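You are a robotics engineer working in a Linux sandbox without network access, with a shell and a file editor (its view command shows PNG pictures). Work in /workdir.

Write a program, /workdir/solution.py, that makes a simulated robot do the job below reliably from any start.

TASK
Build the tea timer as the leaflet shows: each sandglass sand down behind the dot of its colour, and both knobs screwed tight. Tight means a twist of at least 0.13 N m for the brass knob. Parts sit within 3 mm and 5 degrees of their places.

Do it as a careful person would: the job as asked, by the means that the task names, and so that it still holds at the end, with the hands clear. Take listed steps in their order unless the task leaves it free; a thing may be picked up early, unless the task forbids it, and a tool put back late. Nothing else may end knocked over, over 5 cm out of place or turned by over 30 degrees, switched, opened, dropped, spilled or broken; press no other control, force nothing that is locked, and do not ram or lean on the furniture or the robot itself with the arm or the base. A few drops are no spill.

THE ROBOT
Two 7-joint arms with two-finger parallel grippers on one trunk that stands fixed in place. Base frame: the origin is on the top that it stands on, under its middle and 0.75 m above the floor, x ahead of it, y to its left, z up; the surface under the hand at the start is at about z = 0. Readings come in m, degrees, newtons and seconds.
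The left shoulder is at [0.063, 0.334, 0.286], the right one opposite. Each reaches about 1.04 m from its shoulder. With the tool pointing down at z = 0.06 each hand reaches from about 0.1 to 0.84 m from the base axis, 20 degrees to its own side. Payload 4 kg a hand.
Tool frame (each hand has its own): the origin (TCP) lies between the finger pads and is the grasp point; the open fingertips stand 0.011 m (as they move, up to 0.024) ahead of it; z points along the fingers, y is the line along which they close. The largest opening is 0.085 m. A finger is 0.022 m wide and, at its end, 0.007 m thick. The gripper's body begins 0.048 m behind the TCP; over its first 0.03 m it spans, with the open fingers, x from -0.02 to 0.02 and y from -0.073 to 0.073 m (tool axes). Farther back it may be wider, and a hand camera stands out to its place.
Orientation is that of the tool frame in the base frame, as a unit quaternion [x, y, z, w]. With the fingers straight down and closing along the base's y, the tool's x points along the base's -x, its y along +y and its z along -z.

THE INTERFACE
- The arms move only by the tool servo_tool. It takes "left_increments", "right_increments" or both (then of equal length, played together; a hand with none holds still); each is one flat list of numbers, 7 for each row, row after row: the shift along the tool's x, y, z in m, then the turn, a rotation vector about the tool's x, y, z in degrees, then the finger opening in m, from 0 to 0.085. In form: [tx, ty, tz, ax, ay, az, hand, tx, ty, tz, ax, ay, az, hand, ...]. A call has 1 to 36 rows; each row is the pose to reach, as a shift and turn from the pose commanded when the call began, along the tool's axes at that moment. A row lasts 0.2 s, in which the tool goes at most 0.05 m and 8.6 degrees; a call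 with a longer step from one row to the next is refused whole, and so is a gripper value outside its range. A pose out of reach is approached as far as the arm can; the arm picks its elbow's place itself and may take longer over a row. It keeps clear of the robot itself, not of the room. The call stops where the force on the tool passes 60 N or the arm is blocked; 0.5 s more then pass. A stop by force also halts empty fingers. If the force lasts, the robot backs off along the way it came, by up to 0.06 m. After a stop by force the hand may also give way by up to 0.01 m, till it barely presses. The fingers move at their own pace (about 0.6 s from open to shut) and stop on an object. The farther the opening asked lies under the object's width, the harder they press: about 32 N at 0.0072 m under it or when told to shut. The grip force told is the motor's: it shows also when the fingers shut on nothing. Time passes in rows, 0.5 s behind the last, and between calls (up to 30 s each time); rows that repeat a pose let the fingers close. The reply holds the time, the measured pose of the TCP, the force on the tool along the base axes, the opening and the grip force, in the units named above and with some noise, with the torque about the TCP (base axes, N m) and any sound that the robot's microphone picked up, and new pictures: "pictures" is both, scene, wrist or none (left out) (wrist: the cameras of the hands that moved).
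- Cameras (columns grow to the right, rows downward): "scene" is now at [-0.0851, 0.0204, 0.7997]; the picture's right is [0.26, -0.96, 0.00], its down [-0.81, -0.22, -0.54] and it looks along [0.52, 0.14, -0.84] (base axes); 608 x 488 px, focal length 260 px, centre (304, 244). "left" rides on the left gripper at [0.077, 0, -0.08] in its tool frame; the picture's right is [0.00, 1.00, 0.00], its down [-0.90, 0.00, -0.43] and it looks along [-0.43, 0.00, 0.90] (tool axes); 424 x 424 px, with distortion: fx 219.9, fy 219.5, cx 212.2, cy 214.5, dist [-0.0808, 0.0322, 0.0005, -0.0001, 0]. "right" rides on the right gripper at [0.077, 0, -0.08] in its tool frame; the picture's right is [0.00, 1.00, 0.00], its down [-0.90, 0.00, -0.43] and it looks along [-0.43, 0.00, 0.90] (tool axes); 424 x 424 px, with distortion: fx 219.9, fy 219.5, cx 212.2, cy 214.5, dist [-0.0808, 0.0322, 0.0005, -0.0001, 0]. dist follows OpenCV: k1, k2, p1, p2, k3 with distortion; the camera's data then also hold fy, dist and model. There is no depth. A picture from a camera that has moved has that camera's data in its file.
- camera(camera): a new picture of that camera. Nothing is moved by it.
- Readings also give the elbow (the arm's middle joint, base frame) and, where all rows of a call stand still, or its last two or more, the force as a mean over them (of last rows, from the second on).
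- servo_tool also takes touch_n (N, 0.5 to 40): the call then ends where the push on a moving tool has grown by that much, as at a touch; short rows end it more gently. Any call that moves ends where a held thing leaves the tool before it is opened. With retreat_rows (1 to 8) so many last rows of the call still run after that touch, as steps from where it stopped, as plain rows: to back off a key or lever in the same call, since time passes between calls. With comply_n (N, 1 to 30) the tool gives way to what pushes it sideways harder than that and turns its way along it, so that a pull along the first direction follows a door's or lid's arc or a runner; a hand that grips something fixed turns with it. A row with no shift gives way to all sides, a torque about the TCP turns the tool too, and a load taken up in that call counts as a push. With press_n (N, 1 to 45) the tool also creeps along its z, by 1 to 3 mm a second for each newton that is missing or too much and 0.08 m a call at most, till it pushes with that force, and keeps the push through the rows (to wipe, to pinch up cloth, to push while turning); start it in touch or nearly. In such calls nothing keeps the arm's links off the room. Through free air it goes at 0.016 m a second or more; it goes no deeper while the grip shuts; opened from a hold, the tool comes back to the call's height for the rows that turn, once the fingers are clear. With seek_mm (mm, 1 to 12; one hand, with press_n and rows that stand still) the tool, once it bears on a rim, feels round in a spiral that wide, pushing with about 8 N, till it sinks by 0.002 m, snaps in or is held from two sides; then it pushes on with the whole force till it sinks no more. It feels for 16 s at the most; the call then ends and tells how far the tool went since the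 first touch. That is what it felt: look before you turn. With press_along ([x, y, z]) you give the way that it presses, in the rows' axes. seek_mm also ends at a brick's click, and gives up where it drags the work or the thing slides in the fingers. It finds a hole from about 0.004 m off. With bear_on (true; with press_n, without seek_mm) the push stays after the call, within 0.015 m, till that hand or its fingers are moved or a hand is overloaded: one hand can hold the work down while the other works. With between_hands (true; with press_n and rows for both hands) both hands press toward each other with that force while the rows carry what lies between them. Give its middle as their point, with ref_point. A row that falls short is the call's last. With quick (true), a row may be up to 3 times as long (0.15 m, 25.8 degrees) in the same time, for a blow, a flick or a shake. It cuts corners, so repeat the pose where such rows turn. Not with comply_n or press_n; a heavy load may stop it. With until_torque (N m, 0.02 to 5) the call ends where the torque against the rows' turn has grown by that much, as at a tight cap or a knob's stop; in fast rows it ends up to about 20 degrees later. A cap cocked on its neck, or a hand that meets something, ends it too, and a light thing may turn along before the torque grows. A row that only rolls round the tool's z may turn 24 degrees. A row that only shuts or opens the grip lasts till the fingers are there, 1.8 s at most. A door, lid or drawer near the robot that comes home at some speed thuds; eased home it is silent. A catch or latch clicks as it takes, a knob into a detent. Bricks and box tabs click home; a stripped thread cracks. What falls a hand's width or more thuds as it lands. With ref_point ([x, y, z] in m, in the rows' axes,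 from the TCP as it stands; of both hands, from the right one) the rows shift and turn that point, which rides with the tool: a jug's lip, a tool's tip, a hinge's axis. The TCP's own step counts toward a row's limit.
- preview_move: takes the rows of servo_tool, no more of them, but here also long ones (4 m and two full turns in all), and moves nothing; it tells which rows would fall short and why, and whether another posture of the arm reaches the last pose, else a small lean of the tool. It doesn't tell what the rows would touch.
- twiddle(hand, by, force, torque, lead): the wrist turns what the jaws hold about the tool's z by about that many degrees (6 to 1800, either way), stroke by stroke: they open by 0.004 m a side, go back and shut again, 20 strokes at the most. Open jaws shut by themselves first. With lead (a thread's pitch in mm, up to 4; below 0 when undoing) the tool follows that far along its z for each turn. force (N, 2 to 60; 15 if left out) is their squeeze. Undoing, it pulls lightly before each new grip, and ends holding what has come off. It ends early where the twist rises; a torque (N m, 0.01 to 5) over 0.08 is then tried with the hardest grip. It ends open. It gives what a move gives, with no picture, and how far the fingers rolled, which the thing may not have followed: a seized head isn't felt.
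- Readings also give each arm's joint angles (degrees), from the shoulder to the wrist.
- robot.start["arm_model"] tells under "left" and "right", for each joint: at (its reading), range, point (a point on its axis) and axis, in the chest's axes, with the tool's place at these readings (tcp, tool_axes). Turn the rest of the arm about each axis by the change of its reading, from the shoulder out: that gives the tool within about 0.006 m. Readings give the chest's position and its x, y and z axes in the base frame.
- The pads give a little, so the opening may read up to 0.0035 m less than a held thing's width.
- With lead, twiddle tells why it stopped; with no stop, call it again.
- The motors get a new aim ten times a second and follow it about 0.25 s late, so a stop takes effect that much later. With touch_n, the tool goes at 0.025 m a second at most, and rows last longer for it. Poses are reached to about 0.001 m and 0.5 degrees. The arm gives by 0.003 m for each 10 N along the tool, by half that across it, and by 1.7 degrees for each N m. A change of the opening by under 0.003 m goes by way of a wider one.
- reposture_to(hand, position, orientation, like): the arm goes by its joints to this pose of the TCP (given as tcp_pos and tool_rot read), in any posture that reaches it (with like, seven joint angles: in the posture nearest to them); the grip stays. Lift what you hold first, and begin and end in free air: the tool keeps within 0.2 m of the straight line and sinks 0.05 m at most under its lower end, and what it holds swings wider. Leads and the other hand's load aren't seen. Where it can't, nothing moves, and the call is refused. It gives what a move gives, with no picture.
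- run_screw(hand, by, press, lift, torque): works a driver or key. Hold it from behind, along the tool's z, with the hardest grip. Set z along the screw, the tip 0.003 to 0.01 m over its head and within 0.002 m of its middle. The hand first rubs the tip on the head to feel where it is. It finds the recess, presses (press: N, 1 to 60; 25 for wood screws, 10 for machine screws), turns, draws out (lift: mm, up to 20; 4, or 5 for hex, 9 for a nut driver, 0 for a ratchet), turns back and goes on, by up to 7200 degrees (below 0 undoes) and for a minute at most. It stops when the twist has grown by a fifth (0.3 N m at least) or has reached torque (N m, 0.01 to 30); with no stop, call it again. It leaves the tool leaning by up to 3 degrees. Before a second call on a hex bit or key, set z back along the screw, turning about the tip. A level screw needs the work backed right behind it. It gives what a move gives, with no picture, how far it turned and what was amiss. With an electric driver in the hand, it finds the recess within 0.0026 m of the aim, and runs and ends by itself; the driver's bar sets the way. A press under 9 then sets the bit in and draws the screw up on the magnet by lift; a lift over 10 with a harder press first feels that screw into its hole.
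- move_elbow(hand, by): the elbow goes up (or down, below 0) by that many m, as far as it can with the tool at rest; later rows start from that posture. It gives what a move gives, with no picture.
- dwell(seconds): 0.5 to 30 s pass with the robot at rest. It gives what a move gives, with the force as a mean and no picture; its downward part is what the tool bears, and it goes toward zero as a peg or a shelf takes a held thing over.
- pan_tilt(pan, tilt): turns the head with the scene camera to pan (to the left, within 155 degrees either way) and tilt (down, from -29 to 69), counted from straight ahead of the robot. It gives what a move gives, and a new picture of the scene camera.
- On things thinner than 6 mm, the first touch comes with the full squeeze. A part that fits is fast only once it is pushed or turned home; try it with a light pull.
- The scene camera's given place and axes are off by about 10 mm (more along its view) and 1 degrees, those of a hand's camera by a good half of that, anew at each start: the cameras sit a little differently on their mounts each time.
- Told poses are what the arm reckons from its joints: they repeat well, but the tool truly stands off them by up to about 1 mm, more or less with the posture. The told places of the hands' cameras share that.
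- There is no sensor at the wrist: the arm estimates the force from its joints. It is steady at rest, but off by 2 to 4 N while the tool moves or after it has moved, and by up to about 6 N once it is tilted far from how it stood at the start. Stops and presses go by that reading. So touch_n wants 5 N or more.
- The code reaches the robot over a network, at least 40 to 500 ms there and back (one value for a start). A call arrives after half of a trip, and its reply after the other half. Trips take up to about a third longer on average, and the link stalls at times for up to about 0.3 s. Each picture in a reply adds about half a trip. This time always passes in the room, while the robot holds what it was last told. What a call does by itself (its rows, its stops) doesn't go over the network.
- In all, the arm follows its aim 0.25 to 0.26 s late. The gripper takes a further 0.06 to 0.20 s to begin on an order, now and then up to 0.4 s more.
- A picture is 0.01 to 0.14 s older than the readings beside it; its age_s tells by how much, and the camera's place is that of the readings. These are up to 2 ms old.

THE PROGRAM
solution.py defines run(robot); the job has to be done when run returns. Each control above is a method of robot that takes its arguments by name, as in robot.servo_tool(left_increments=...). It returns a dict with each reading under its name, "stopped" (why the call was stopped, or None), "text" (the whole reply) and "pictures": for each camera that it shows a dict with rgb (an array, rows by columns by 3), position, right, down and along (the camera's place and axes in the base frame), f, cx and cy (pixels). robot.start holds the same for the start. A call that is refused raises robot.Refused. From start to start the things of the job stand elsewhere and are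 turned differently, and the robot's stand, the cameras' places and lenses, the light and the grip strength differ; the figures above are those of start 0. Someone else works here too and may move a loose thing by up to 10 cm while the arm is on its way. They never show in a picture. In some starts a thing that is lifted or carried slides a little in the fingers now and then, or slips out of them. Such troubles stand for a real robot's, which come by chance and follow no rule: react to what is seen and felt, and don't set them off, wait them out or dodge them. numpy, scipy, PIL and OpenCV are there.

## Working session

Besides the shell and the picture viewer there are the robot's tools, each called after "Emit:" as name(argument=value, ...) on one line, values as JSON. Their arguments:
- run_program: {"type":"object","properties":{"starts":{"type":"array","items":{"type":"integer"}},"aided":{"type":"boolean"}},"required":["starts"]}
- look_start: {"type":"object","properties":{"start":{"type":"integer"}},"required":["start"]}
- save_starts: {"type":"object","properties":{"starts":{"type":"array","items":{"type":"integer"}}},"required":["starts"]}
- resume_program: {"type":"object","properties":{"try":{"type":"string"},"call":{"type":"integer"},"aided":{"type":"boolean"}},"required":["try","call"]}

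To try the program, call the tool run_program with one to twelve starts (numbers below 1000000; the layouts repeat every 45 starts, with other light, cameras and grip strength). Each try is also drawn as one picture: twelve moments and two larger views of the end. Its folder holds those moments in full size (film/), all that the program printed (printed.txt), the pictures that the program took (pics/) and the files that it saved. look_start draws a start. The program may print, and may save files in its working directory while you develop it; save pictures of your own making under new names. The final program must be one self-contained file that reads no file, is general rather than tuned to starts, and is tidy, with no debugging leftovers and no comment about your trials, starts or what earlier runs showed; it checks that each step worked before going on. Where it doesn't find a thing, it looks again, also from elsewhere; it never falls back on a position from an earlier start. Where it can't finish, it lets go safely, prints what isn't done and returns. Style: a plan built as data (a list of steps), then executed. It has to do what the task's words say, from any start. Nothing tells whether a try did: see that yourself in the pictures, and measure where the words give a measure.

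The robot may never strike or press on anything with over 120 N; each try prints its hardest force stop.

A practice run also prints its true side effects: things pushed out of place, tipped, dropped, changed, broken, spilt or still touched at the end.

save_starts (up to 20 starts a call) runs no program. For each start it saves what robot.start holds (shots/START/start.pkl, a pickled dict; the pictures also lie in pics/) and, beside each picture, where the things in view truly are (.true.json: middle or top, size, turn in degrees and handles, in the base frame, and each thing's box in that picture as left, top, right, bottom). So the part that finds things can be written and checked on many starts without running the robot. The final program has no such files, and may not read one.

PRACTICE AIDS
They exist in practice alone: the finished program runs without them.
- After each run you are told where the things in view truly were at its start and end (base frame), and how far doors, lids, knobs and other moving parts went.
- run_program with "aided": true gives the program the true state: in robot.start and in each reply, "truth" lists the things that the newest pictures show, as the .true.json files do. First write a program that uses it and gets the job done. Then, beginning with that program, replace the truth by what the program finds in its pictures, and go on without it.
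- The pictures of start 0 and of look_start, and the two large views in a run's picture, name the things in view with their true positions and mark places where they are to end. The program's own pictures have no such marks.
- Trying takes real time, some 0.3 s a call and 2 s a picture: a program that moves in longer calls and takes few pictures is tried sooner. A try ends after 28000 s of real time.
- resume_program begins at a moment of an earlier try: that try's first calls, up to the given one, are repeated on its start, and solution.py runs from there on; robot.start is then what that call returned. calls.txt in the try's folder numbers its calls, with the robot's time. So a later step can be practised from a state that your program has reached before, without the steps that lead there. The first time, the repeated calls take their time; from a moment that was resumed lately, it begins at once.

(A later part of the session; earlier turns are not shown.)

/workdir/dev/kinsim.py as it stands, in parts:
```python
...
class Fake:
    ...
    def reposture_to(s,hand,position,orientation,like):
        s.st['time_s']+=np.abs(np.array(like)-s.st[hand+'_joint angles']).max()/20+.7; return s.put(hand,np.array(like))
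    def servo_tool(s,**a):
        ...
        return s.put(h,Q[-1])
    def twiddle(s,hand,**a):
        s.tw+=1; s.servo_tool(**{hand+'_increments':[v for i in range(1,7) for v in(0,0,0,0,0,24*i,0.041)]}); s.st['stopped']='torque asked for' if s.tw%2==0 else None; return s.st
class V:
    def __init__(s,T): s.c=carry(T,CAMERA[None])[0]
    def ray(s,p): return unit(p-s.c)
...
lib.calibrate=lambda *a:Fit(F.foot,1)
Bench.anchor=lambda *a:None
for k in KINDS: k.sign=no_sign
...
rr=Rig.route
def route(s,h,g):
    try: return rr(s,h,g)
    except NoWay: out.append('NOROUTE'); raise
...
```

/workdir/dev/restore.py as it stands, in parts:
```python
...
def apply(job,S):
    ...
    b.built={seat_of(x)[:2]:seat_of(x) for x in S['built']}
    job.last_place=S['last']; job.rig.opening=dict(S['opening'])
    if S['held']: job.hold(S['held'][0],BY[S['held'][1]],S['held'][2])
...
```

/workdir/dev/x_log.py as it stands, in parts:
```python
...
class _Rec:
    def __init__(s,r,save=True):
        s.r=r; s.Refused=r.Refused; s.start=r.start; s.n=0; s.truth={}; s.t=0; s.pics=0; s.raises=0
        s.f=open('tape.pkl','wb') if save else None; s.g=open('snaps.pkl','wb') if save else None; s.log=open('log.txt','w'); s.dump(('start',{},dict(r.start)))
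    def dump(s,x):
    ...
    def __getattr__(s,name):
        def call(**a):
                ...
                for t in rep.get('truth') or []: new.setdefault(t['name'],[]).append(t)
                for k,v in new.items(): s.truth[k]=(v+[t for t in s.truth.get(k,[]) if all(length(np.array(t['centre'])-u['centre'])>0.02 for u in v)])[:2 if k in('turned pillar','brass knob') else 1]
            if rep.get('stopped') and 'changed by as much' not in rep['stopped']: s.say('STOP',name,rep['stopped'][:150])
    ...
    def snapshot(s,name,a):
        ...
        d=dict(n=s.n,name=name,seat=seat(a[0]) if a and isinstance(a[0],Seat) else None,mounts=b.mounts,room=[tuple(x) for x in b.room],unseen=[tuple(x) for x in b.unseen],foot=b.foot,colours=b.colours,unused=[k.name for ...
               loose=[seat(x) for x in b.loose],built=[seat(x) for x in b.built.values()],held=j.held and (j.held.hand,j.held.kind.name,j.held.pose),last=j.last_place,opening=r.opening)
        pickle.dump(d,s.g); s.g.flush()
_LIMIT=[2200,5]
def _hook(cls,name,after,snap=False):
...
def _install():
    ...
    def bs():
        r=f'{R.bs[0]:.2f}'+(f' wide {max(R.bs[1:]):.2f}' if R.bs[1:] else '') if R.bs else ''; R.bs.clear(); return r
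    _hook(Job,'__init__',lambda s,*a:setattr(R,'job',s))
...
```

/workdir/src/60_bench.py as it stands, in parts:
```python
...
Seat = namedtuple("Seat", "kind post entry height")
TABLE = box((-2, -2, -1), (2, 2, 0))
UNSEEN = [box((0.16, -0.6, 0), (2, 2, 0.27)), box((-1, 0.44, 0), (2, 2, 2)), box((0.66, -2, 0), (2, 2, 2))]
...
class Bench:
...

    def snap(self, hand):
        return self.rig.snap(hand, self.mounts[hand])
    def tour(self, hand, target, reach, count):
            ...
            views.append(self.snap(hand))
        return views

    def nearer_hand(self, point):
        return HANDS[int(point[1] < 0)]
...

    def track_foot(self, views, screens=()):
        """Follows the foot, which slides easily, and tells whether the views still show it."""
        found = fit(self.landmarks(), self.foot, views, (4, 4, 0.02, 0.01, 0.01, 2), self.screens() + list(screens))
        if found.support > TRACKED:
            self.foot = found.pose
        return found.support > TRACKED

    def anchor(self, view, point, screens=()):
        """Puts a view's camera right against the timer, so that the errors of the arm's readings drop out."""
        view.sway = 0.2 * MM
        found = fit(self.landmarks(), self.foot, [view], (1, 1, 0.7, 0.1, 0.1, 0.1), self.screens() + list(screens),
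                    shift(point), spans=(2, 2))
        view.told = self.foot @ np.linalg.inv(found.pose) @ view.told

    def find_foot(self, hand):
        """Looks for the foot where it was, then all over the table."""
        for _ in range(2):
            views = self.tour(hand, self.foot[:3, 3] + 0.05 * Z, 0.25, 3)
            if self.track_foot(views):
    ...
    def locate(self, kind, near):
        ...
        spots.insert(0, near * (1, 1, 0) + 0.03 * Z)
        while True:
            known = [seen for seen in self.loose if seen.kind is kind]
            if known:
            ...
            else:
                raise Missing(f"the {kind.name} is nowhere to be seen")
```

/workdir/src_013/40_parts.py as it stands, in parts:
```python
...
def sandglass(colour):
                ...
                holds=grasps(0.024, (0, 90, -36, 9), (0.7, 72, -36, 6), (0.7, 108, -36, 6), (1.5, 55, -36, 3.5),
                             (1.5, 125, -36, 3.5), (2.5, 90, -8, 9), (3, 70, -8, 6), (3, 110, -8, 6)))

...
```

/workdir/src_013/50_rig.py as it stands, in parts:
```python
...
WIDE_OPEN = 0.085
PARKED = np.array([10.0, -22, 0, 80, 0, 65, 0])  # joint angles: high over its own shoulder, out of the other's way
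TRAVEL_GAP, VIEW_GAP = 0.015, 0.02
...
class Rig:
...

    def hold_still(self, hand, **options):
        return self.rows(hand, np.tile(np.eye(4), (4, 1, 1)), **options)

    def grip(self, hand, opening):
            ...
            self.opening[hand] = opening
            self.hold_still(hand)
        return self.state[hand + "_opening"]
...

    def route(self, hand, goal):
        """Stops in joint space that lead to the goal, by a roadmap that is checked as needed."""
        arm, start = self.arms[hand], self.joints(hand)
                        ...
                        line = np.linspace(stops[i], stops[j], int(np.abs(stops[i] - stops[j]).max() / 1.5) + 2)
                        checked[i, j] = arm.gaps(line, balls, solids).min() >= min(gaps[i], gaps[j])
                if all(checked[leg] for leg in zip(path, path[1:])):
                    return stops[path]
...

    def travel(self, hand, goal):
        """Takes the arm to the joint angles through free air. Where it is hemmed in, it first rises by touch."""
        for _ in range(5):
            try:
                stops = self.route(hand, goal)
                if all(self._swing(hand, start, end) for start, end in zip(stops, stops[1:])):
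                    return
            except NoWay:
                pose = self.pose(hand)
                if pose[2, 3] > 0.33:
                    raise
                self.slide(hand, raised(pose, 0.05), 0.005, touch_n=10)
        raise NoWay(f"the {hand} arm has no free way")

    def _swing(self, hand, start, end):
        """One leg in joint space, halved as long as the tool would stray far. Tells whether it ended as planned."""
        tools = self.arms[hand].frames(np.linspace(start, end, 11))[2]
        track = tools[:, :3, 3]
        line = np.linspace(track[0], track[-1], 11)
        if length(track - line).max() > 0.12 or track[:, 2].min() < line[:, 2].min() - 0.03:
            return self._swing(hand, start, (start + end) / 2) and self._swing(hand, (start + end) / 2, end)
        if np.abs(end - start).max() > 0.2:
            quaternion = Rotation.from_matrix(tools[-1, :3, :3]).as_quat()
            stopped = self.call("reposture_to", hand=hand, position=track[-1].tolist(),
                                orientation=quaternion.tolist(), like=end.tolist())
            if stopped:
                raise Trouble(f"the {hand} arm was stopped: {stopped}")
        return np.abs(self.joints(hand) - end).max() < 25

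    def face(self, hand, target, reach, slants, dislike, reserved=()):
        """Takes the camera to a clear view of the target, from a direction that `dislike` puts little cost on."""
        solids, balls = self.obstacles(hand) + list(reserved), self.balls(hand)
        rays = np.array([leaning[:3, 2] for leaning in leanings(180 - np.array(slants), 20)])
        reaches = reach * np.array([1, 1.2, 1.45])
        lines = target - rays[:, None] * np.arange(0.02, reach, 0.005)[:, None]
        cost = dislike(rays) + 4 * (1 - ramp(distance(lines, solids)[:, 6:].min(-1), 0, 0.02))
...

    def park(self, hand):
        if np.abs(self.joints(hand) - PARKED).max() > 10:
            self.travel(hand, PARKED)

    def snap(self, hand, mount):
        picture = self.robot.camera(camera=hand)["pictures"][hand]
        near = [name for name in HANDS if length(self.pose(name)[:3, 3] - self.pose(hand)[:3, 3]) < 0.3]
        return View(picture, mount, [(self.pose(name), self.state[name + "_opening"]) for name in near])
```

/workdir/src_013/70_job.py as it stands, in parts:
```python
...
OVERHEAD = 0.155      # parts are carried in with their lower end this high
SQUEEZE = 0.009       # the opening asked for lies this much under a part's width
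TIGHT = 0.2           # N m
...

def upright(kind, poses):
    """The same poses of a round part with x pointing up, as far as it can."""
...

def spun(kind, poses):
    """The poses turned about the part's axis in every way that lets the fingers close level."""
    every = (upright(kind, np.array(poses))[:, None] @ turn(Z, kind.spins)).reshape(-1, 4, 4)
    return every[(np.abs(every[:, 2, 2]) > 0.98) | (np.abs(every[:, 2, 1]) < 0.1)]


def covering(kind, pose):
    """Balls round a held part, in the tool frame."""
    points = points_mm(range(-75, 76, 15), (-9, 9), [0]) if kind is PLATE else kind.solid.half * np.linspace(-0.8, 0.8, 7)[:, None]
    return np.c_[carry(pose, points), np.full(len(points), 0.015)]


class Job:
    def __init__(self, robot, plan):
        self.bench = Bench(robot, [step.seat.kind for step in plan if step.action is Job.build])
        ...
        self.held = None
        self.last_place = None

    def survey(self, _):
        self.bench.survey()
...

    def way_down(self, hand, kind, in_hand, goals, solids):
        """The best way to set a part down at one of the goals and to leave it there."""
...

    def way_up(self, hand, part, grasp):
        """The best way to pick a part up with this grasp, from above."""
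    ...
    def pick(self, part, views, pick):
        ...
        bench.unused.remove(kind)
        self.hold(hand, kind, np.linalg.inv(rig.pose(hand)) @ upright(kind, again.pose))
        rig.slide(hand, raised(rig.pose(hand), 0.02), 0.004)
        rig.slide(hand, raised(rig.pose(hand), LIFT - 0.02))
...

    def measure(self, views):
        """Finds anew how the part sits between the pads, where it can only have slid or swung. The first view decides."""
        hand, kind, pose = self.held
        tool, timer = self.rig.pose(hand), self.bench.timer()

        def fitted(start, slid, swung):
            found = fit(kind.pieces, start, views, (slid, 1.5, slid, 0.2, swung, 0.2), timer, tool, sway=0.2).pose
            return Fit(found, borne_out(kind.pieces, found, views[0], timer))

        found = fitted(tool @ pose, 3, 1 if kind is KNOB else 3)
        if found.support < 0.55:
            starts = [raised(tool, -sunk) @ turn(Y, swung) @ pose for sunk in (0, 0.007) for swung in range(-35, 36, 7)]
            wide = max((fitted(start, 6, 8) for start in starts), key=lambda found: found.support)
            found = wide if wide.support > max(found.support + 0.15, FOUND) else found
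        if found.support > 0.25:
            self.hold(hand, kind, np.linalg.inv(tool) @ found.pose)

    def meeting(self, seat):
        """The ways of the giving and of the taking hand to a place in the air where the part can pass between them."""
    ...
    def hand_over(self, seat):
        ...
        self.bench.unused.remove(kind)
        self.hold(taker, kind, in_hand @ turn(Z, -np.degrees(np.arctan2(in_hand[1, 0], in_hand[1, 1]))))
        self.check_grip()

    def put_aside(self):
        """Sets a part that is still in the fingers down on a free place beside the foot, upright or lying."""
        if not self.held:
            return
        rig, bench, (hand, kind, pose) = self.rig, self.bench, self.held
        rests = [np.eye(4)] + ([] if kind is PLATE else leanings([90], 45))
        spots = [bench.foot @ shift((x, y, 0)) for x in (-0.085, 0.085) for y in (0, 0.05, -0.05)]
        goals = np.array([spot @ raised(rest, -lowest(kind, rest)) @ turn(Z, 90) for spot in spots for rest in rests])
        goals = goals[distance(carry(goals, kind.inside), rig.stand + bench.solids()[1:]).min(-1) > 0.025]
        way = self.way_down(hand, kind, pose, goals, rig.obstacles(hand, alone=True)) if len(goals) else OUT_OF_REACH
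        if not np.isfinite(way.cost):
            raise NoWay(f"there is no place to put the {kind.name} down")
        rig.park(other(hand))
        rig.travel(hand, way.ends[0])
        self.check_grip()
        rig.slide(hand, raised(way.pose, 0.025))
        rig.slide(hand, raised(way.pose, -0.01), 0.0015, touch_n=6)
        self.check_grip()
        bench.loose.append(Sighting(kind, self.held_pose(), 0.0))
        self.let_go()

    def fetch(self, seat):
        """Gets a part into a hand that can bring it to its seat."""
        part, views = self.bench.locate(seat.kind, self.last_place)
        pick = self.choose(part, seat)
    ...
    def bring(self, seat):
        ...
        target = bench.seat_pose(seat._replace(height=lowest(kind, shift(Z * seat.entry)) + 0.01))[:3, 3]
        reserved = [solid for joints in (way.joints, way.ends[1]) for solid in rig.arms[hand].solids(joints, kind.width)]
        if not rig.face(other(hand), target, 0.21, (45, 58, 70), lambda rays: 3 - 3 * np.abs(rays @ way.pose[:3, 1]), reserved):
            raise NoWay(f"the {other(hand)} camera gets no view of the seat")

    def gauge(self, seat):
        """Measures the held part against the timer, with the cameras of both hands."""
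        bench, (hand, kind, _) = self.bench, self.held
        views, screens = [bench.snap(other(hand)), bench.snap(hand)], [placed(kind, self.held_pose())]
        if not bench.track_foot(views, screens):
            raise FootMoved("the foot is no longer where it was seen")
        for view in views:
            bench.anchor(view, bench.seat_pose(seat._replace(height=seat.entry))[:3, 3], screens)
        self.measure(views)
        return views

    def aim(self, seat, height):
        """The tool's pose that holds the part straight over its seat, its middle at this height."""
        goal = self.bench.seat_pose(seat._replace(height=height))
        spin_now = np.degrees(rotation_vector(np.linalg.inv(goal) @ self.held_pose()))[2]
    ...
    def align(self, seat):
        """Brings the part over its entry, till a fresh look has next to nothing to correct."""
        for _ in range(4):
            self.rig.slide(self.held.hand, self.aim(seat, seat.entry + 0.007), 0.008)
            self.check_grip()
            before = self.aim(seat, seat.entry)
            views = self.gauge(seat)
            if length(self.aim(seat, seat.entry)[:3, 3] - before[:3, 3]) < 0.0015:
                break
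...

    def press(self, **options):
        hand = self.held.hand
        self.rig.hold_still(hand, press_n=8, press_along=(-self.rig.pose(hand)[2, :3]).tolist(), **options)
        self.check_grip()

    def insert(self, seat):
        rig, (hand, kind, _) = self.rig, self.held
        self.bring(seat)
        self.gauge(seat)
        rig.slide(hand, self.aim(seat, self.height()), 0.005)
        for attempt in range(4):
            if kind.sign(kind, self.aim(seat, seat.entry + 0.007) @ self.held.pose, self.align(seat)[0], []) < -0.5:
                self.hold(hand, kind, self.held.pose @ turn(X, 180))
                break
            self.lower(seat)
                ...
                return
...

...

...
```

View /workdir/v/a.png

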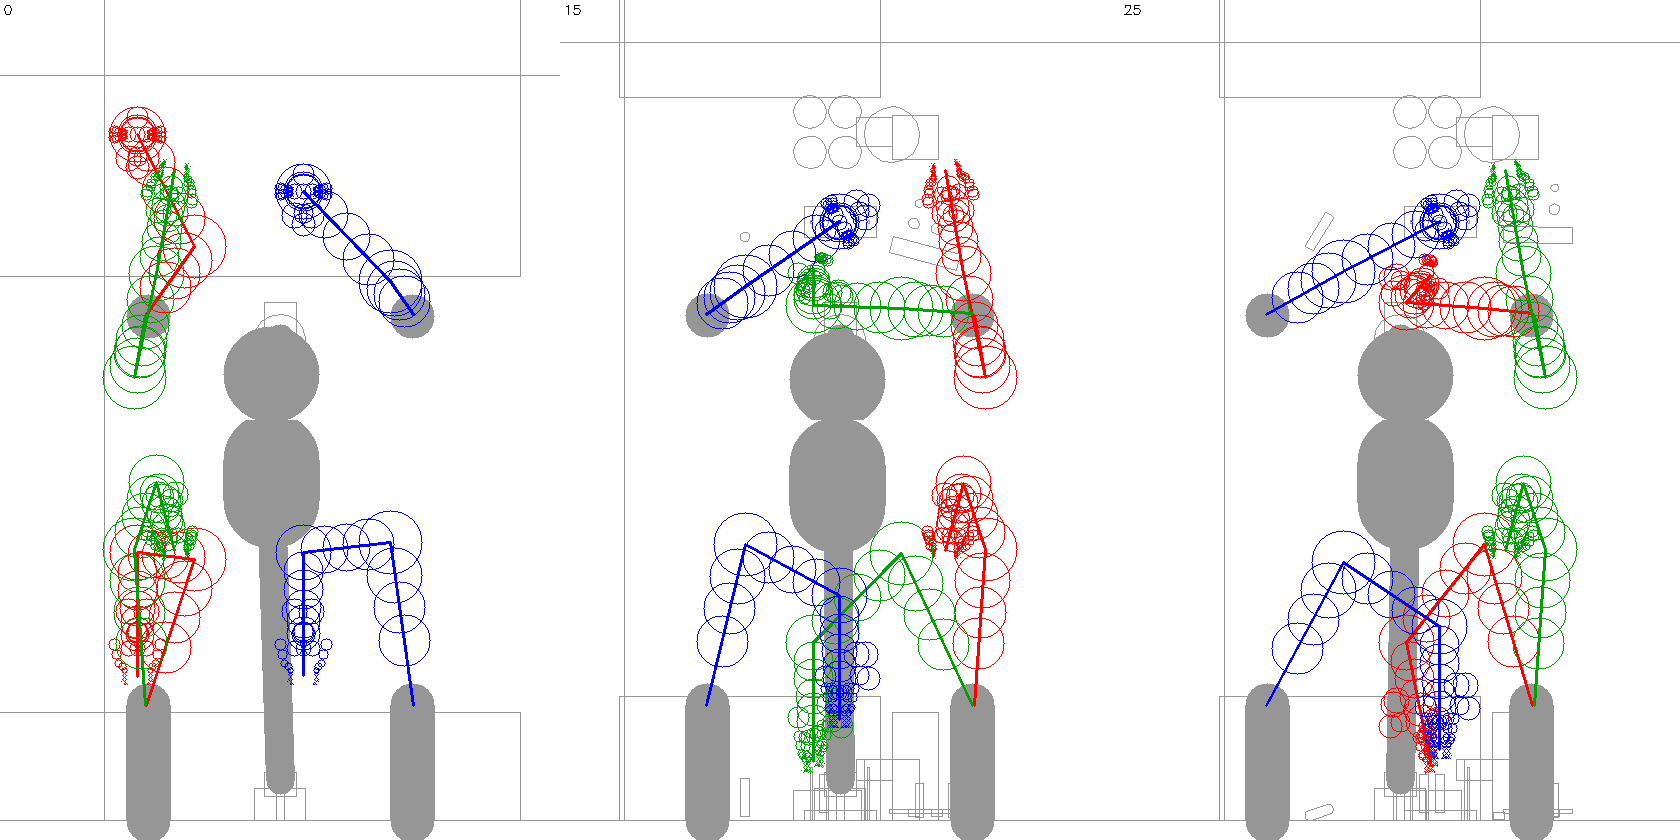

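```bash
cd /workdir
python - <<'EOF'
def sub(p,*pairs):
    s=open(p).read()
    for a,b in pairs:
        if isinstance(a,tuple):
            i=s.index(a[0]); j=s.index(a[1],i) if a[1] else len(s); s=s[:i]+b+s[j:]
        else:
            assert s.count(a)==1,(p,a,s.count(a)); s=s.replace(a,b)
    open(p,'w').write(s)
open('dev/sub.py','w').write('''def sub(p,*pairs):
    p='/workdir/'+p; s=open(p).read()
    for a,b in pairs:
        if isinstance(a,tuple):
            i=s.index(a[0]); j=s.index(a[1],i) if a[1] else len(s); s=s[:i]+b+s[j:]
        else:
            assert s.count(a)==1,(p,a,s.count(a)); s=s.replace(a,b)
    open(p,'w').write(s)
''')
sub('src/50_rig.py',
('np.array([10.0, -22,','np.array([4.0, -22,'),
('''    def route(self, hand, goal):
        """Stops in joint space that lead to the goal, by a roadmap that is checked as needed."""''',
'''    def route(self, hand, goal, barred):
        """Stops in joint space that lead to the goal without the barred legs, by a roadmap that is checked as needed."""'''),
('''                        checked[i, j] = arm.gaps(line, balls, solids).min() >= min(gaps[i], gaps[j])
''','''                        checked[i, j] = (arm.gaps(line, balls, solids).min() >= min(gaps[i], gaps[j])
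                                         and all(np.abs(stops[[i, j]] - leg).max() > 10 for leg in barred))
'''),
(('    def travel(','    def face('),'''    def travel(self, hand, goal):
        """Takes the arm to the joint angles through free air, by another route where the robot refuses one."""
        barred = []
        for _ in range(6):
            stops = self.route(hand, goal, barred)
            for leg in zip(stops, stops[1:]):
                if not self._swing(hand, *leg):
                    barred.append(leg)
                    break
            else:
                return
        raise NoWay(f"the {hand} arm has no free way")

    def _swing(self, hand, start, end):
        """One leg in joint space, split as long as the tool would stray far. Tells whether it ended as planned."""
        joints = np.linspace(start, end, 21)
        tools = self.arms[hand].frames(joints)[2]
        track = tools[:, :3, 3]
        line = np.linspace(track[0], track[-1], 21)
        if length(track - line).max() > 0.12 or track[:, 2].min() < line[:, 2].min() - 0.03:
            # The robot takes no goal with a nearly straight wrist.
            split = max(range(3, 18), key=lambda i: min(abs(joints[i, 5]), 25) - 0.1 * abs(i - 10))
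            return self._swing(hand, start, joints[split]) and self._swing(hand, joints[split], end)
        if np.abs(end - start).max() > 0.2:
            quaternion = Rotation.from_matrix(tools[-1, :3, :3]).as_quat()
            try:
                stopped = self.call("reposture_to", hand=hand, position=track[-1].tolist(),
                                    orientation=quaternion.tolist(), like=end.tolist())
            except NoWay:
                return False
            if stopped:
                raise Trouble(f"the {hand} arm was stopped: {stopped}")
        return np.abs(self.joints(hand) - end).max() < 25

'''),
(('    def park(','    def snap('),'''    def park(self, hand):
        """Takes an arm out of the way. Where it is hemmed in, the other arm goes first, and then it rises by touch."""
        for attempt, name in enumerate([hand, other(hand)] * 4):
            if attempt > 2 and self.pose(name)[2, 3] < 0.33:
                self.slide(name, raised(self.pose(name), 0.05), 0.005, touch_n=10)
            with contextlib.suppress(NoWay):
                if np.abs(self.joints(name) - PARKED).max() > 10:
                    self.travel(name, PARKED)
                if name == hand:
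                    return
        raise NoWay(f"the {hand} arm is hemmed in")

'''))
sub('src/60_bench.py',
(('    def track_foot(','    def find_foot('),'''    def track_foot(self, views, screens=()):
        """Follows the foot, which slides easily, and tells whether the views still show it."""
        stayed, moved = (fit(self.landmarks(), self.foot, views, (way, way, 0.02, 0.01, 0.01, way / 2), self.screens() + list(screens))
                         for way in (1, 5))
        found = moved if moved.support > stayed.support + 0.04 else stayed
        if found.support > TRACKED:
            self.foot = found.pose
        return found.support > TRACKED

    def anchor(self, view, point, screens):
        """Puts a view's camera right against the timer, so that the arm's errors drop out. Gives the correction."""
        view.sway = ANCHORED
        found = fit(self.landmarks(), self.foot, [view], (1, 1, 0.7, 0.1, 0.1, 0.1), self.screens() + screens, shift(point), (3, 2, 2))
        correction = self.foot @ np.linalg.inv(found.pose)
        view.told = correction @ view.told
        return correction

'''),
('''TABLE = box(''','''ANCHORED, ADRIFT = 0.2 * MM, 1.5 * MM  # the sway of a watching camera, with and without a correction against the timer
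TABLE = box('''),
('''        while True:
            known =''','''        for _ in range(len(spots) + 10):
            known ='''),
('''            else:
                raise Missing(f"the {kind.name} is nowhere to be seen")''','''        raise Missing(f"the {kind.name} is nowhere to be seen")'''))
sub('src/40_parts.py',
('''(2.5, 90, -8, 9), (3, 70, -8, 6), (3, 110, -8, 6)))''','''(2.5, 90, -8, 9), (3, 70, -8, 6), (3, 110, -8, 6),
                             (1, 180, -36, 12), (1.7, 160, -35, 9)))'''))
sub('src/70_job.py',
('''SQUEEZE =''','''PEEK = 0.06           # the plate comes in this far beside the row, which it would hide from the hand's camera
SQUEEZE ='''),
(('def upright(','def covering('),'''def spun(kind, poses):
    """The poses turned about the part's axis in every way that lets the fingers close level."""
    poses = np.array(poses)
    level = poses if kind is PLATE else along(poses[:, :3, 3], poses[:, :3, 2])
    every = (level[:, None] @ turn(Z, kind.spins)).reshape(-1, 4, 4)
    return every[(np.abs(every[:, 2, 2]) > 0.98) | (np.abs(every[:, 2, 1]) < 0.1)]


def between_pads(pose):
    """The pose in the tool frame that a part takes as the pads shut on it."""
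    return shift(pose[:3, 3] * (1, 0, 1)) @ turn(Y, np.degrees(np.arctan2(pose[0, 2], pose[2, 2])))


'''),
('''        self.last_place = None

''','''        self.origin = None       # where the held part was picked up
        self.last_place = None   # where a part was last left or lost
        self.correction = None   # of the watching camera's place, for as long as it stays there

'''),
(('    def way_down(','    def way_up('),'''    def way_down(self, hand, kind, in_hand, goals, approach):
        """The best way to set a part down at one of the goals, from a place that lies `approach` off it, and to leave it."""
        tools = spun(kind, goals) @ np.linalg.inv(in_hand)
        return self.rig.easiest(hand, tools, [shift(approach) @ tools, backed(tools, HOVER)],
                                hand_balls(kind.width + 0.007), self.rig.obstacles(hand, alone=True))

    def way_to_seat(self, hand, in_hand, seat):
        goal = self.bench.seat_pose(seat)
        approach = (OVERHEAD - lowest(seat.kind, goal)) * Z + PEEK * (seat.kind is PLATE) * self.bench.foot[:3, 0]
        return self.way_down(hand, seat.kind, in_hand, [goal], approach)

'''),
('''        self.hold(hand, kind, np.linalg.inv(rig.pose(hand)) @ upright(kind, again.pose))
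''','''        self.hold(hand, kind, between_pads(np.linalg.inv(rig.pose(hand)) @ again.pose))
        self.origin = again.pose
'''),
(('    def measure(','    def meeting('),'''    def measure(self, views):
        """Finds anew how the part sits between the pads, where it can only have slid or swung."""
        hand, kind, pose = self.held
        tool, timer = self.rig.pose(hand), self.bench.timer()

        def fitted(start, slid, swung):
            found = fit(kind.pieces, start, views, (slid, 1, 1.5 * slid, 0.2, swung, 0.2), timer, tool).pose
            return Fit(found, np.mean([borne_out(kind.pieces, found, view, timer) for view in views]))

        found = fitted(tool @ pose, 1.8, 1 if kind is KNOB else 2)
        if found.support < FOUND:
            starts = [raised(tool, -sunk) @ turn(Y, swung) @ pose for sunk in (0, 0.007) for swung in range(-35, 36, 7)]
            wide = max((fitted(start, 3, 5) for start in starts), key=lambda found: found.support)
            found = wide if wide.support > max(found.support + 0.12, 0.4) else found
        if found.support > 0.2:
            self.hold(hand, kind, np.linalg.inv(tool) @ found.pose)

'''),
('''        self.hold(taker, kind, in_hand @ turn(Z, -np.degrees(np.arctan2(in_hand[1, 0], in_hand[1, 1]))))
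''','''        self.hold(taker, kind, between_pads(in_hand))
'''),
(('    def put_aside(','    def fetch('),'''    def put_aside(self):
        """Sets a part that is still in the fingers down beside the foot, upright or lying, or else where it came from."""
        if not self.held:
            return
        rig, bench, (hand, kind, pose) = self.rig, self.bench, self.held
        rests = [np.eye(4)] + ([] if kind is PLATE else leanings([90], 45))
        spots = [bench.foot @ shift((x, y, 0)) for x in (-0.085, 0.085) for y in (0, 0.05, -0.05)]
        goals = np.array([spot @ raised(rest, -lowest(kind, rest)) @ turn(Z, 90) for spot in spots for rest in rests])
        free = distance(carry(goals, kind.inside), rig.stand + bench.solids()[1:]).min(-1) > 0.025
        ways = (self.way_down(hand, kind, pose, raised(places, 0.006), LIFT * Z)
                for places in (goals[free], self.origin[None]) if len(places))
        way = next((way for way in ways if np.isfinite(way.cost)), None)
        if not way:
            raise NoWay(f"there is no place to put the {kind.name} down")
        rig.park(other(hand))
        rig.travel(hand, way.ends[0])
        self.check_grip()
        rig.slide(hand, raised(way.pose, 0.015))
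        rig.slide(hand, raised(way.pose, -0.012), 0.0015, touch_n=6)
        self.check_grip()
        bench.loose.append(Sighting(kind, self.held_pose(), 0.0))
        self.let_go()

'''),
('''        reserved = [solid for joints in (way.joints, way.ends[1]) for solid in rig.arms[hand].solids(joints, kind.width)]
''','''        reserved = [solid for joints in (way.joints, way.ends[1]) for solid in rig.arms[hand].solids(joints, kind.width)]
        self.correction = None
'''),
(('    def gauge(','    def aim('),'''    def gauge(self, seat):
        """Measures the held part against the timer, as the holding arm reckons both. Gives the watching camera's view."""
        bench, (hand, kind, _) = self.bench, self.held
        watch, own = bench.snap(other(hand)), bench.snap(hand)
        correction, watch.sway = (np.eye(4), ADRIFT) if self.correction is None else (self.correction, ANCHORED)
        watch.told, screens = correction @ watch.told, [placed(kind, self.held_pose())]
        if not bench.track_foot([watch, own], screens):
            raise FootMoved("the foot is no longer where it was seen")
        self.correction = bench.anchor(watch, bench.seat_pose(seat)[:3, 3], screens) @ correction
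        own.sway = 0.8 * MM
        self.measure([watch, own])
        return watch

'''),
('''            views = self.gauge(seat)
            if length''','''            view = self.gauge(seat)
            if length'''),
('''                break
        return views
''','''                break
        return view
'''),
(('    def press(','    def seated('),'''    def press(self, **options):
        """Presses the part down gently, and tells whether that made it sink."""
        hand, before = self.held.hand, self.height()
        self.rig.hold_still(hand, 6, press_n=8, press_along=(-self.rig.pose(hand)[2, :3]).tolist(), **options)
        self.rig.call("dwell", seconds=0.5)
        self.check_grip()
        return self.height() < before - 0.002

    def sink(self, seat, seek):
        """Works the part down for as long as it sinks. Where it sticks, it may feel round within `seek` mm."""
        for _ in range(5):
            self.lower(seat)
            if self.height() < seat.height + 0.002 or not (self.press() or seek and self.press(seek_mm=seek)):
                return

    def lift_off(self):
        hand, kind, _ = self.held
        self.rig.slide(hand, raised(self.rig.pose(hand), OVERHEAD - lowest(kind, self.held_pose())), 0.005)

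    def insert(self, seat):
        hand, kind, _ = self.held
        self.bring(seat)
        self.gauge(seat)
        self.rig.slide(hand, self.aim(seat, self.height()), 0.005)
        for seek in (0, 2, 3, 4):
            if self.height() > seat.entry - 0.004:
                view = self.align(seat)
                if kind.sign(kind, self.held_pose(), view, []) < -0.5:
                    self.hold(hand, kind, self.held.pose @ turn(X, 180))
                    break
            self.sink(seat, seek)
            self.gauge(seat)
            if self.height() < seat.height + 0.0022:
                return
        self.lift_off()
        raise Trouble(f"the {kind.name} does not go in as it is held")

'''),
('''            hand = self.held.hand
            self.rig.slide(hand, raised(self.rig.pose(hand), OVERHEAD - lowest(seat.kind, self.held_pose())), 0.005)
            self.bench.find_foot(other(hand))
''','''            self.lift_off()
            self.bench.find_foot(other(self.held.hand))
'''),
('''        rig.travel(hand, ways[hand].ends[0])
        for _ in range(6):
''','''        for _ in range(4):
            rig.travel(hand, ways[hand].ends[0])
'''),
('by=720','by=1260'),
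('''            rig.slide(hand, backed(rig.pose(hand), 0.03))
            rig.slide(hand, backed(tool, HOVER))
''','''            rig.slide(hand, backed(rig.pose(hand), HOVER))
'''),
('''    def finish(self, _):
''','''    # ---- leaving off

    def recover(self):
        """After trouble: notes where a part has slipped out, if one has, and draws the arms back."""
        with contextlib.suppress(Trouble):
            self.rig.call("dwell", seconds=1)
            if self.held:
                self.check_grip()
        for hand in HANDS:
            with contextlib.suppress(Trouble):
                if not len(self.rig.load[hand]):
                    self.rig.park(hand)

    def finish(self, _):
'''))
sub('src/50_rig.py',('''    def hold_still(self, hand, **options):
        return self.rows(hand, np.tile(np.eye(4), (4, 1, 1)), **options)''','''    def hold_still(self, hand, count, **options):
        return self.rows(hand, np.tile(np.eye(4), (count, 1, 1)), **options)'''),('self.hold_still(hand)','self.hold_still(hand, 4)'))
sub('src/80_plan.py',('''{trouble}.")
''','''{trouble}.")
            job.recover()
'''))
EOF
python build.py dev/x_log.py; cd dev; cat > t36.py <<'EOF'
"""sequence replay of the gauges with the current code"""
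from restore import *
RES={}
for d in sys.argv[1:]:
    SS=snaps(d); job=None; out=[]
    for i,S in enumerate(SS):
        if S['name']=='bring': job=job_at(d,S); h,k,p=job.held; job.hold(h,k,between_pads(p))
        if S['name']!='gauge' or (d=='29' and S['n']>275): continue
        J=job_at(d,S); job.rig.state=J.rig.state; job.rig.robot.n=S['n']; seat=seat_of(S['seat']); b=job.bench; p0=job.held.pose
        try: job.gauge(seat)
        except Trouble as e: print(d,S['n'],e); continue
        P=job.held_pose(); t=truth_at(d,S['n']+2,seat.kind,P[:3,3]); ft=[t for x in full(d)[S['n']+1:S['n']+3] for t in x[2]['truth'] if 'foot' in t['name']]
        if t is None or not ft: continue
        fe=(b.foot[:3,3]-np.array(ft[0]['centre'])*(1,1,0))*1000; e=(P[:3,3]-t['centre'])*1000
        hi=job.height()>seat.entry+0.02
        RES.setdefault(seat.kind.name.split()[-1]+' hi'*int(hi),[]).append(np.r_[e-fe,fe[:2]])
        if np.abs(e-fe).max()>1.9 and not hi or angle(p0[:3,2],job.held.pose[:3,2])>2.5: print(d,S['n'],seat.kind.name,'h%.0f'%((job.height()-seat.height)*1000),'foot',fe[:2],'part',e,'change',(job.held.pose-p0)[:3,3]*1000,angle(p0[:3,2],job.held.pose[:3,2]).round(1),'tilt',angle(P[:3,2],Z).round(1),t['tilt'])
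pickle.dump(RES,open('/tmp/res36_%s.pkl'%sys.argv[1],'wb'))
EOF
cat > t36.sh <<'EOF'
rm -f /tmp/res36_*; n=$(( ($#+1)/2 )); (python t36.py ${@:1:$n} & python t36.py ${@:$((n+1))}; wait); python - <<'E2'
import pickle,numpy as np,glob
R={}
for f in glob.glob('/tmp/res36_*'):
    for k,v in pickle.load(open(f,'rb')).items(): R.setdefault(k,[]).extend(v)
for k in sorted(R):
    A=np.array(R[k]); print(f'{k:13}',len(A),'mean',A.mean(0).round(1),'rms',np.sqrt((A**2).mean(0)).round(1),'max',np.abs(A).max(0).round(1))
E2
EOF
bash t36.sh 29 2 11 4 17
```

```text
1628 lines
4 349 brass knob h0 foot [-0.4 -0.3] part [ 0.4 -2.4  0.4] change [-0.2 -0.1 -0.2] 0.1 tilt 0.1 0
17 73 green sandglass h11 foot [0.2 0.3] part [ 3.7 -0.9 -0.5] change [ 1.1 -0.5  0. ] 0.3 tilt 1.9 5
17 76 green sandglass h13 foot [0.1 0.3] part [ 2.4 -2.   0.1] change [ 1.1 -0.6  0.2] 0.1 tilt 2.7 5
17 80 green sandglass h0 foot [0.1 0.5] part [ 3.4 -1.9 -0.3] change [-0.7 -0.1 -0.1] 0.6 tilt 2.5 5
17 156 red sandglass h-4 foot [-0.1  1. ] part [-0.2 -0.2 -3.1] change [ 0.2 -0.7  3.3] 0.8 tilt 0.1 0
29 191 pillar h1 foot [-0.3 -0.4] part [-1.1 -1.1  1.8] change [-1.1 -0.  -0. ] 0.8 tilt 1.3 0
2 79 green sandglass h-3 foot [ 0.2 -0.9] part [ 1.1 -1.9 -2.2] change [ 0.  -0.2  0.9] 0.2 tilt 0.2 0
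11 314 top plate h30 foot [ 0.1 -0.4] part [-0.2  1.7  0.9] change [-0.2  0.2 -0.6] 0.1 tilt 0.3 0
knob          13 mean [ 0.3 -0.6 -0.  -0.8 -0.1] rms [0.7 1.  0.6 1.  0.3] max [1.6 2.1 1.  1.5 0.6]
knob hi       6 mean [ 0.4 -0.1  0.  -0.7 -0.3] rms [0.6 0.4 0.5 0.9 0.4] max [1.1 0.5 0.8 1.4 0.7]
pillar        25 mean [-0.1 -0.4  0.4 -0.4 -0.1] rms [0.4 0.8 0.9 0.6 0.5] max [0.9 1.6 1.9 1.1 1.1]
pillar hi     10 mean [-0.2 -0.4  0.3 -0.4 -0.2] rms [0.5 0.8 0.6 0.6 0.4] max [1.1 1.7 1.5 1.  0.7]
plate         15 mean [-0.2  1.1  0.6 -0.1 -0.2] rms [0.5 1.2 0.9 0.3 0.3] max [0.8 2.1 1.4 0.7 0.7]
plate hi      4 mean [-0.1  0.8  0.6 -0.1 -0.3] rms [0.2 1.  0.8 0.3 0.5] max [0.4 1.4 1.1 0.5 0.8]
sandglass     42 mean [ 0.2 -0.7 -0.  -0.2  0.1] rms [1.  1.  0.9 0.5 0.6] max [3.4 2.4 2.6 1.2 1. ]
sandglass hi  15 mean [ 0.2  0.   0.9 -0.2  0. ] rms [1.  0.7 1.5 0.6 0.5] max [3.4 1.6 2.7 1.  1. ]
```

```bash
cd /workdir/dev; cat > t30.py <<'EOF'
"""t30.py START n... : overlays of gauges (prior / fit; watcher / own)"""
from restore import *
d=sys.argv[1]; ims=[]
for n in map(int,sys.argv[2:]):
    job,seat=restore(d,'gauge',n); b=job.bench; n0=job.rig.robot.n
    got=[]; raw=Job.measure; Job.measure=lambda s,v:got.extend(v)
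    job.gauge(seat); Job.measure=raw; views=got
    P=job.held_pose(); t=truth_at(d,n0+2,seat.kind,P[:3,3]); job.measure(views); F=job.held_pose(); print(n0,t and (t['centre'],t['tilt'],t['yaw']),P[:3,3]*1000,F[:3,3]*1000,np.degrees(F[:2,2]))
    for v,size,sc in zip(views,(66,200 if seat.kind is PLATE else 100),(3,1 if seat.kind is PLATE else 2)):
        for nm,p in(('prior',P),('fit',F)): ims.append(lab(overlay(v,seat.kind.pieces,p,size,sc,b.timer(),at=None if size<200 else v.pose[:3,3]+0.1*v.pose[:3,2]),f'{n0} {nm} {borne_out(seat.kind.pieces,p,v,b.timer()):.2f}'))
montage(ims,4)
EOF
python t30.py 17 73 76; grep -n "gauge\|picked\|handed" ../runs/013_start17/log.txt | head -7 | cut -c1-200
```

```text
73 ([0.243, -0.062, 0.078], 5, -133.0) [243.1 -58.7  78.3] [243.4 -58.3  77. ] [0.2 0.1]
76 ([0.244, -0.06, 0.079], 5, -133.0) [242.9 -56.7  78.7] [242.7 -57.   79. ] [-0.5 -0.1]
8:[67 t191] picked left open 0.0248 grip 23.7 in hand [17.5  2.  48.7] [-32.8   0.2 -47. ]
9:[71 t206]   gauge foot [243.8 -97.6] 0.9 s0.84 part 0.49 wide 0.64 [18.5  5.3 50.7] -33.0 off [  0.2   1.4 134.7] err[-0.6  2.8  0.7] tilt 0/5
10:[75 t212]   gauge foot [244.1 -97.5] 1.2 s0.88 part 0.32 wide 0.39 [19.7  5.5 52.2] -33.0 off [-0.5 -1.  10.4] err[-0.2  3.5 -1.6] tilt 0/5
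11:[78 t215]   gauge foot [243.8 -97.5] 1.1 s0.89 part 0.43 wide 0.45 [20.5  5.2 52.2] -32.9 off [-0.5  0.2 12.3] err[-1.4  2.7 -0.7] tilt 0/5
13:[82 t222]   gauge foot [244.1 -97.3] 1.1 s0.88 part 0.43 wide 0.42 [20.1  5.9 50.4] -32.5 off [-1.1 -0.7  1.1] err[-1.9  2.9  0.1] tilt 0/5
18:[102 t263] picked left open 0.0237 grip 26.5 in hand [11.5  0.1 49. ] [-19.5  -0.  -53.9]
19:[107 t272]   gauge foot [244.2 -97.2] 1.0 s0.76 part 0.00 wide 0.00 [11.5  0.1 49. ] -19.5 off [  0.    0.5 137.4] err[-0.8  0.2  0.5] tilt 0/0
```

View /workdir/v/a.png

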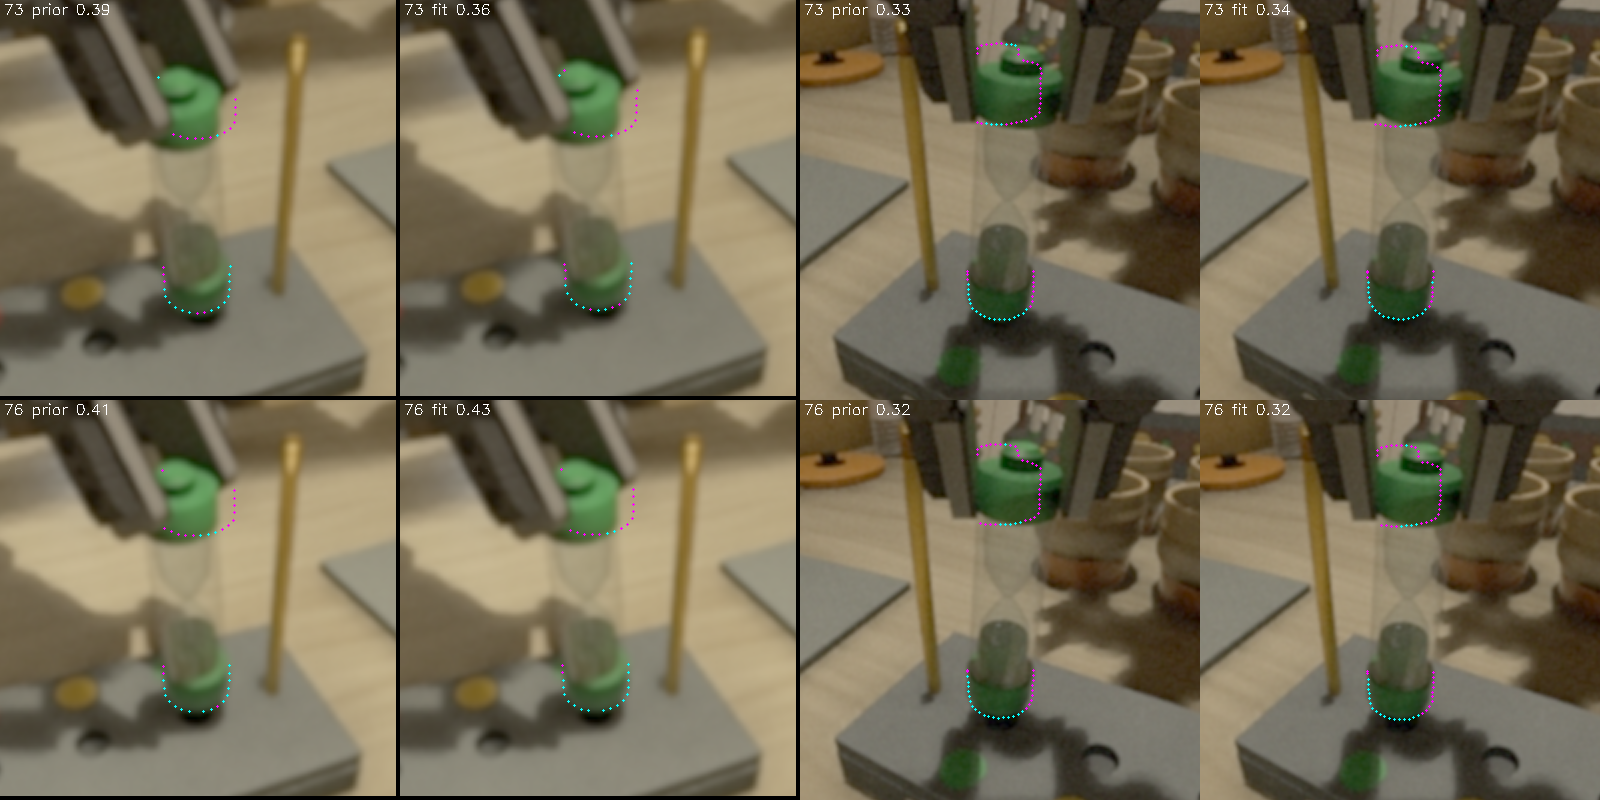

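```bash
cd /workdir/dev; python - <<'EOF'
from sub import sub
sub('src/70_job.py',('''            found = fit(kind.pieces, start, views, (slid, 1, 1.5 * slid, 0.2, swung, 0.2), timer, tool).pose
''','''            askew = 0.2 if kind is PLATE else 0.7 * swung
            found = fit(kind.pieces, start, views, (slid, 1, 1.5 * slid, askew, swung, askew), timer, tool).pose
'''),('''sits between the pads, where it can only have slid or swung."""''','''sits between the pads, where it may have slid or swung."""'''))
EOF
cd ..; python build.py dev/x_log.py; cd dev; bash t36.sh 29 2 11 4 17
```

```text
1629 lines
4 349 brass knob h0 foot [-0.4 -0.3] part [ 0.4 -2.4  0.4] change [-0.2 -0.1 -0.3] 0.1 tilt 0.2 0
17 156 red sandglass h-3 foot [-0.1  1. ] part [-2.  -0.8 -2.4] change [-1.2 -2.3  3.4] 1.6 tilt 2.0 0
29 149 red sandglass h-3 foot [-0.4  0.1] part [-0.7 -1.2 -2.8] change [-0.2  0.2  1.4] 0.9 tilt 0.7 1
2 79 green sandglass h-3 foot [ 0.2 -0.9] part [ 1.  -2.1 -2.3] change [-0.2 -0.4  1. ] 0.4 tilt 0.3 0
11 168 red sandglass h12 foot [-0.4 -0.5] part [-1.5 -0.4 -0.7] change [ 2.7  1.4 -1.7] 2.6 tilt 2.4 0
11 314 top plate h30 foot [ 0.1 -0.4] part [-0.2  1.7  0.9] change [-0.2  0.2 -0.6] 0.1 tilt 0.3 0
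knob          13 mean [ 0.3 -0.6 -0.  -0.8 -0.1] rms [0.7 1.  0.6 1.  0.3] max [1.6 2.1 1.  1.5 0.6]
knob hi       6 mean [ 0.4 -0.1  0.  -0.7 -0.3] rms [0.6 0.4 0.5 0.9 0.4] max [1.  0.5 0.8 1.4 0.7]
pillar        25 mean [-0.1 -0.4  0.5 -0.4 -0.1] rms [0.4 0.8 0.9 0.6 0.5] max [0.7 1.6 1.9 1.1 1.1]
pillar hi     10 mean [-0.1 -0.3  0.3 -0.4 -0.2] rms [0.5 0.8 0.6 0.6 0.4] max [1.1 1.7 1.3 1.  0.7]
plate         15 mean [-0.2  1.1  0.6 -0.1 -0.2] rms [0.5 1.2 0.9 0.3 0.3] max [0.8 2.1 1.4 0.7 0.7]
plate hi      4 mean [-0.1  0.8  0.6 -0.1 -0.3] rms [0.2 1.  0.8 0.3 0.5] max [0.4 1.4 1.1 0.5 0.8]
sandglass     42 mean [-0.1 -0.5 -0.1 -0.2  0.1] rms [0.7 0.9 1.  0.5 0.6] max [1.9 1.8 2.6 1.2 1. ]
sandglass hi  15 mean [-0.   0.1  0.8 -0.2  0. ] rms [0.7 0.6 1.4 0.6 0.5] max [1.5 1.6 2.5 1.  1. ]
```

```bash
cd /workdir/dev; python - <<'EOF'
from sub import sub
sub('dev/kinsim.py',('Bench.anchor=lambda *a:None','Bench.anchor=lambda *a:np.eye(4)'),
('def __init__(s,T): s.c=','def __init__(s,T): s.told=T; s.c='),
('''def route(s,h,g):
    try: return rr(s,h,g)''','''def route(s,h,g,b):
    try: return rr(s,h,g,b)'''),
('''    def twiddle(s''','''    def dwell(s,seconds): return s.st
    def twiddle(s'''),('for i in range(1,7) for v in(0,0,0,0,0,24*i,0.041)','for i in range(1,9) for v in(0,0,0,0,0,22.5*i,0.041)'),
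("s.st['time_s']+=np.abs(np.array(like)","out.extend(['J6']*int(abs(like[5])<15)); s.st['time_s']+=np.abs(np.array(like)"))
EOF
cat ks.sh; time bash ks.sh $(seq 0 44) > /tmp/ks_all.txt; grep "\[T\|Not done\|CRASH\|Error\|J6\|LIMIT" /tmp/ks_all.txt | sed -e 's/| [a-z][a-z] [rl][0-9]*:[0-9.]* w[0-9/]* //g' | cut -c1-260; wc -l /tmp/ks_all.txt; grep -o "to [lr][0-9]*:[0-9.]* [PN]*" /tmp/ks_all.txt | tr '\n' ' '
```

```text
#!/bin/bash
# ks.sh starts : kinsim on two cores
export OMP_NUM_THREADS=1 OPENBLAS_NUM_THREADS=1
printf '%s\n' "$@" | xargs -P2 -n1 timeout 280 python kinsim.py 2>&1 | sed 's/NOROUTE/N/g; s/Try \([0-9]\) to [^:]*:/T\1/g' | cut -c1-${W:-330}
19 [T1 no hand can take the green sandglass as it lies.] | re r90:6.4 PASS 0.6+0.4 w30/45/15 | gr r90:6.3 PASS 0.7+0.4 w30/45/5 || 285c 751s 19cpu
31 | br l72:7.3 [T1 the hands cannot pass the brass knob between them.] | br l90:7.1 PASS 0.1+2.4 w21/58/55 || 291c 752s 20cpu
41 | br l72:7.3 [T1 the hands cannot pass the brass knob between them.] | br l90:7.1 PASS 0.1+2.4 w21/58/55 || 299c 752s 16cpu
45 /tmp/ks_all.txt
to l0:1.4  to l0:1.0  to l0:0.9  to l0:1.4  to l0:1.5  to l0:0.9  to l15:1.9 N to l15:2.7  to l0:1.5  to l0:1.2  to l0:0.9  to l0:2.6  to l0:1.1  to l0:0.9  to l0:0.9  to l0:0.9  to l0:3.6  to l30:8.5 P to l0:1.0  to l0:0.9  to l0:2.4  to l0:0.9  to l0:1.7  to l0:4.2  to l0:1.5  to l0:1.3  to l0:0.9  to l0:0.9  to l0:0.8  to l0:0.9  to l0:1.5  to l0:0.9  to l0:1.4  to l0:0.9  to l0:1.0  to l0:1.0  to l0:0.9  to l15:5.6  to l0:0.8  to l15:2.5  to l0:0.9  to l0:0.9  to l0:0.9  to l0:0.9  to l0:2.5  
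real	6m31.822s
user	12m27.872s
sys	0m23.205s
```

```bash
cd /workdir/dev; python - <<'EOF'
from sub import sub
sub('dev/x_log.py',
("""r=f'{R.bs[0]:.2f}'+(f' wide {max(R.bs[1:]):.2f}' if R.bs[1:] else '') if R.bs else ''; R.bs.clear(); return r""",
"""r='/'.join(f'{b:.2f}' for b in R.bs[:2])+(f' wide {np.reshape(R.bs[2:],(-1,2)).mean(1).max():.2f}' if R.bs[2:] and len(R.bs)%2==0 else ''); R.bs.clear(); return r"""),
("""                for k,v in new.items(): s.truth[k]""","""                held=s.job.held and _TN.get(s.job.held.kind.name,s.job.held.kind.name)
                for k,v in new.items():
                    for t in v:
                        old=s.seen.setdefault(k,[]); d=min([length(np.array(t['centre'])-u) for u in old],default=0); old.append(np.array(t['centre']))
                        if d>0.008 and k!=held and k not in s.handled and (k not in('turned pillar','brass knob','stoneware cup') or s.pics>25): s.say('MOVED',k,round(d*1000),t['centre'],t['tilt'])
                s.handled={held} if held else s.handled if s.job.bench.foot is not None and s.n-s.lastheld<8 else set()
                if held: s.lastheld=s.n
                for k,v in new.items(): s.truth[k]"""),
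("s.raises=0\n","s.raises=0; s.seen={}; s.handled=set(); s.lastheld=0\n"),
("last=j.last_place,","last=j.last_place,origin=j.origin,correction=j.correction,"),
("_LIMIT=[2200,5]","_LIMIT=[2300,7]"))
sub('dev/restore.py',("job.last_place=S['last'];","job.last_place=S['last']; job.origin=S.get('origin'); job.correction=S.get('correction');"))
EOF
cd ..; python build.py dev/x_log.py; rm -rf src_014; cp -r src src_014
```

```text
1629 lines
```

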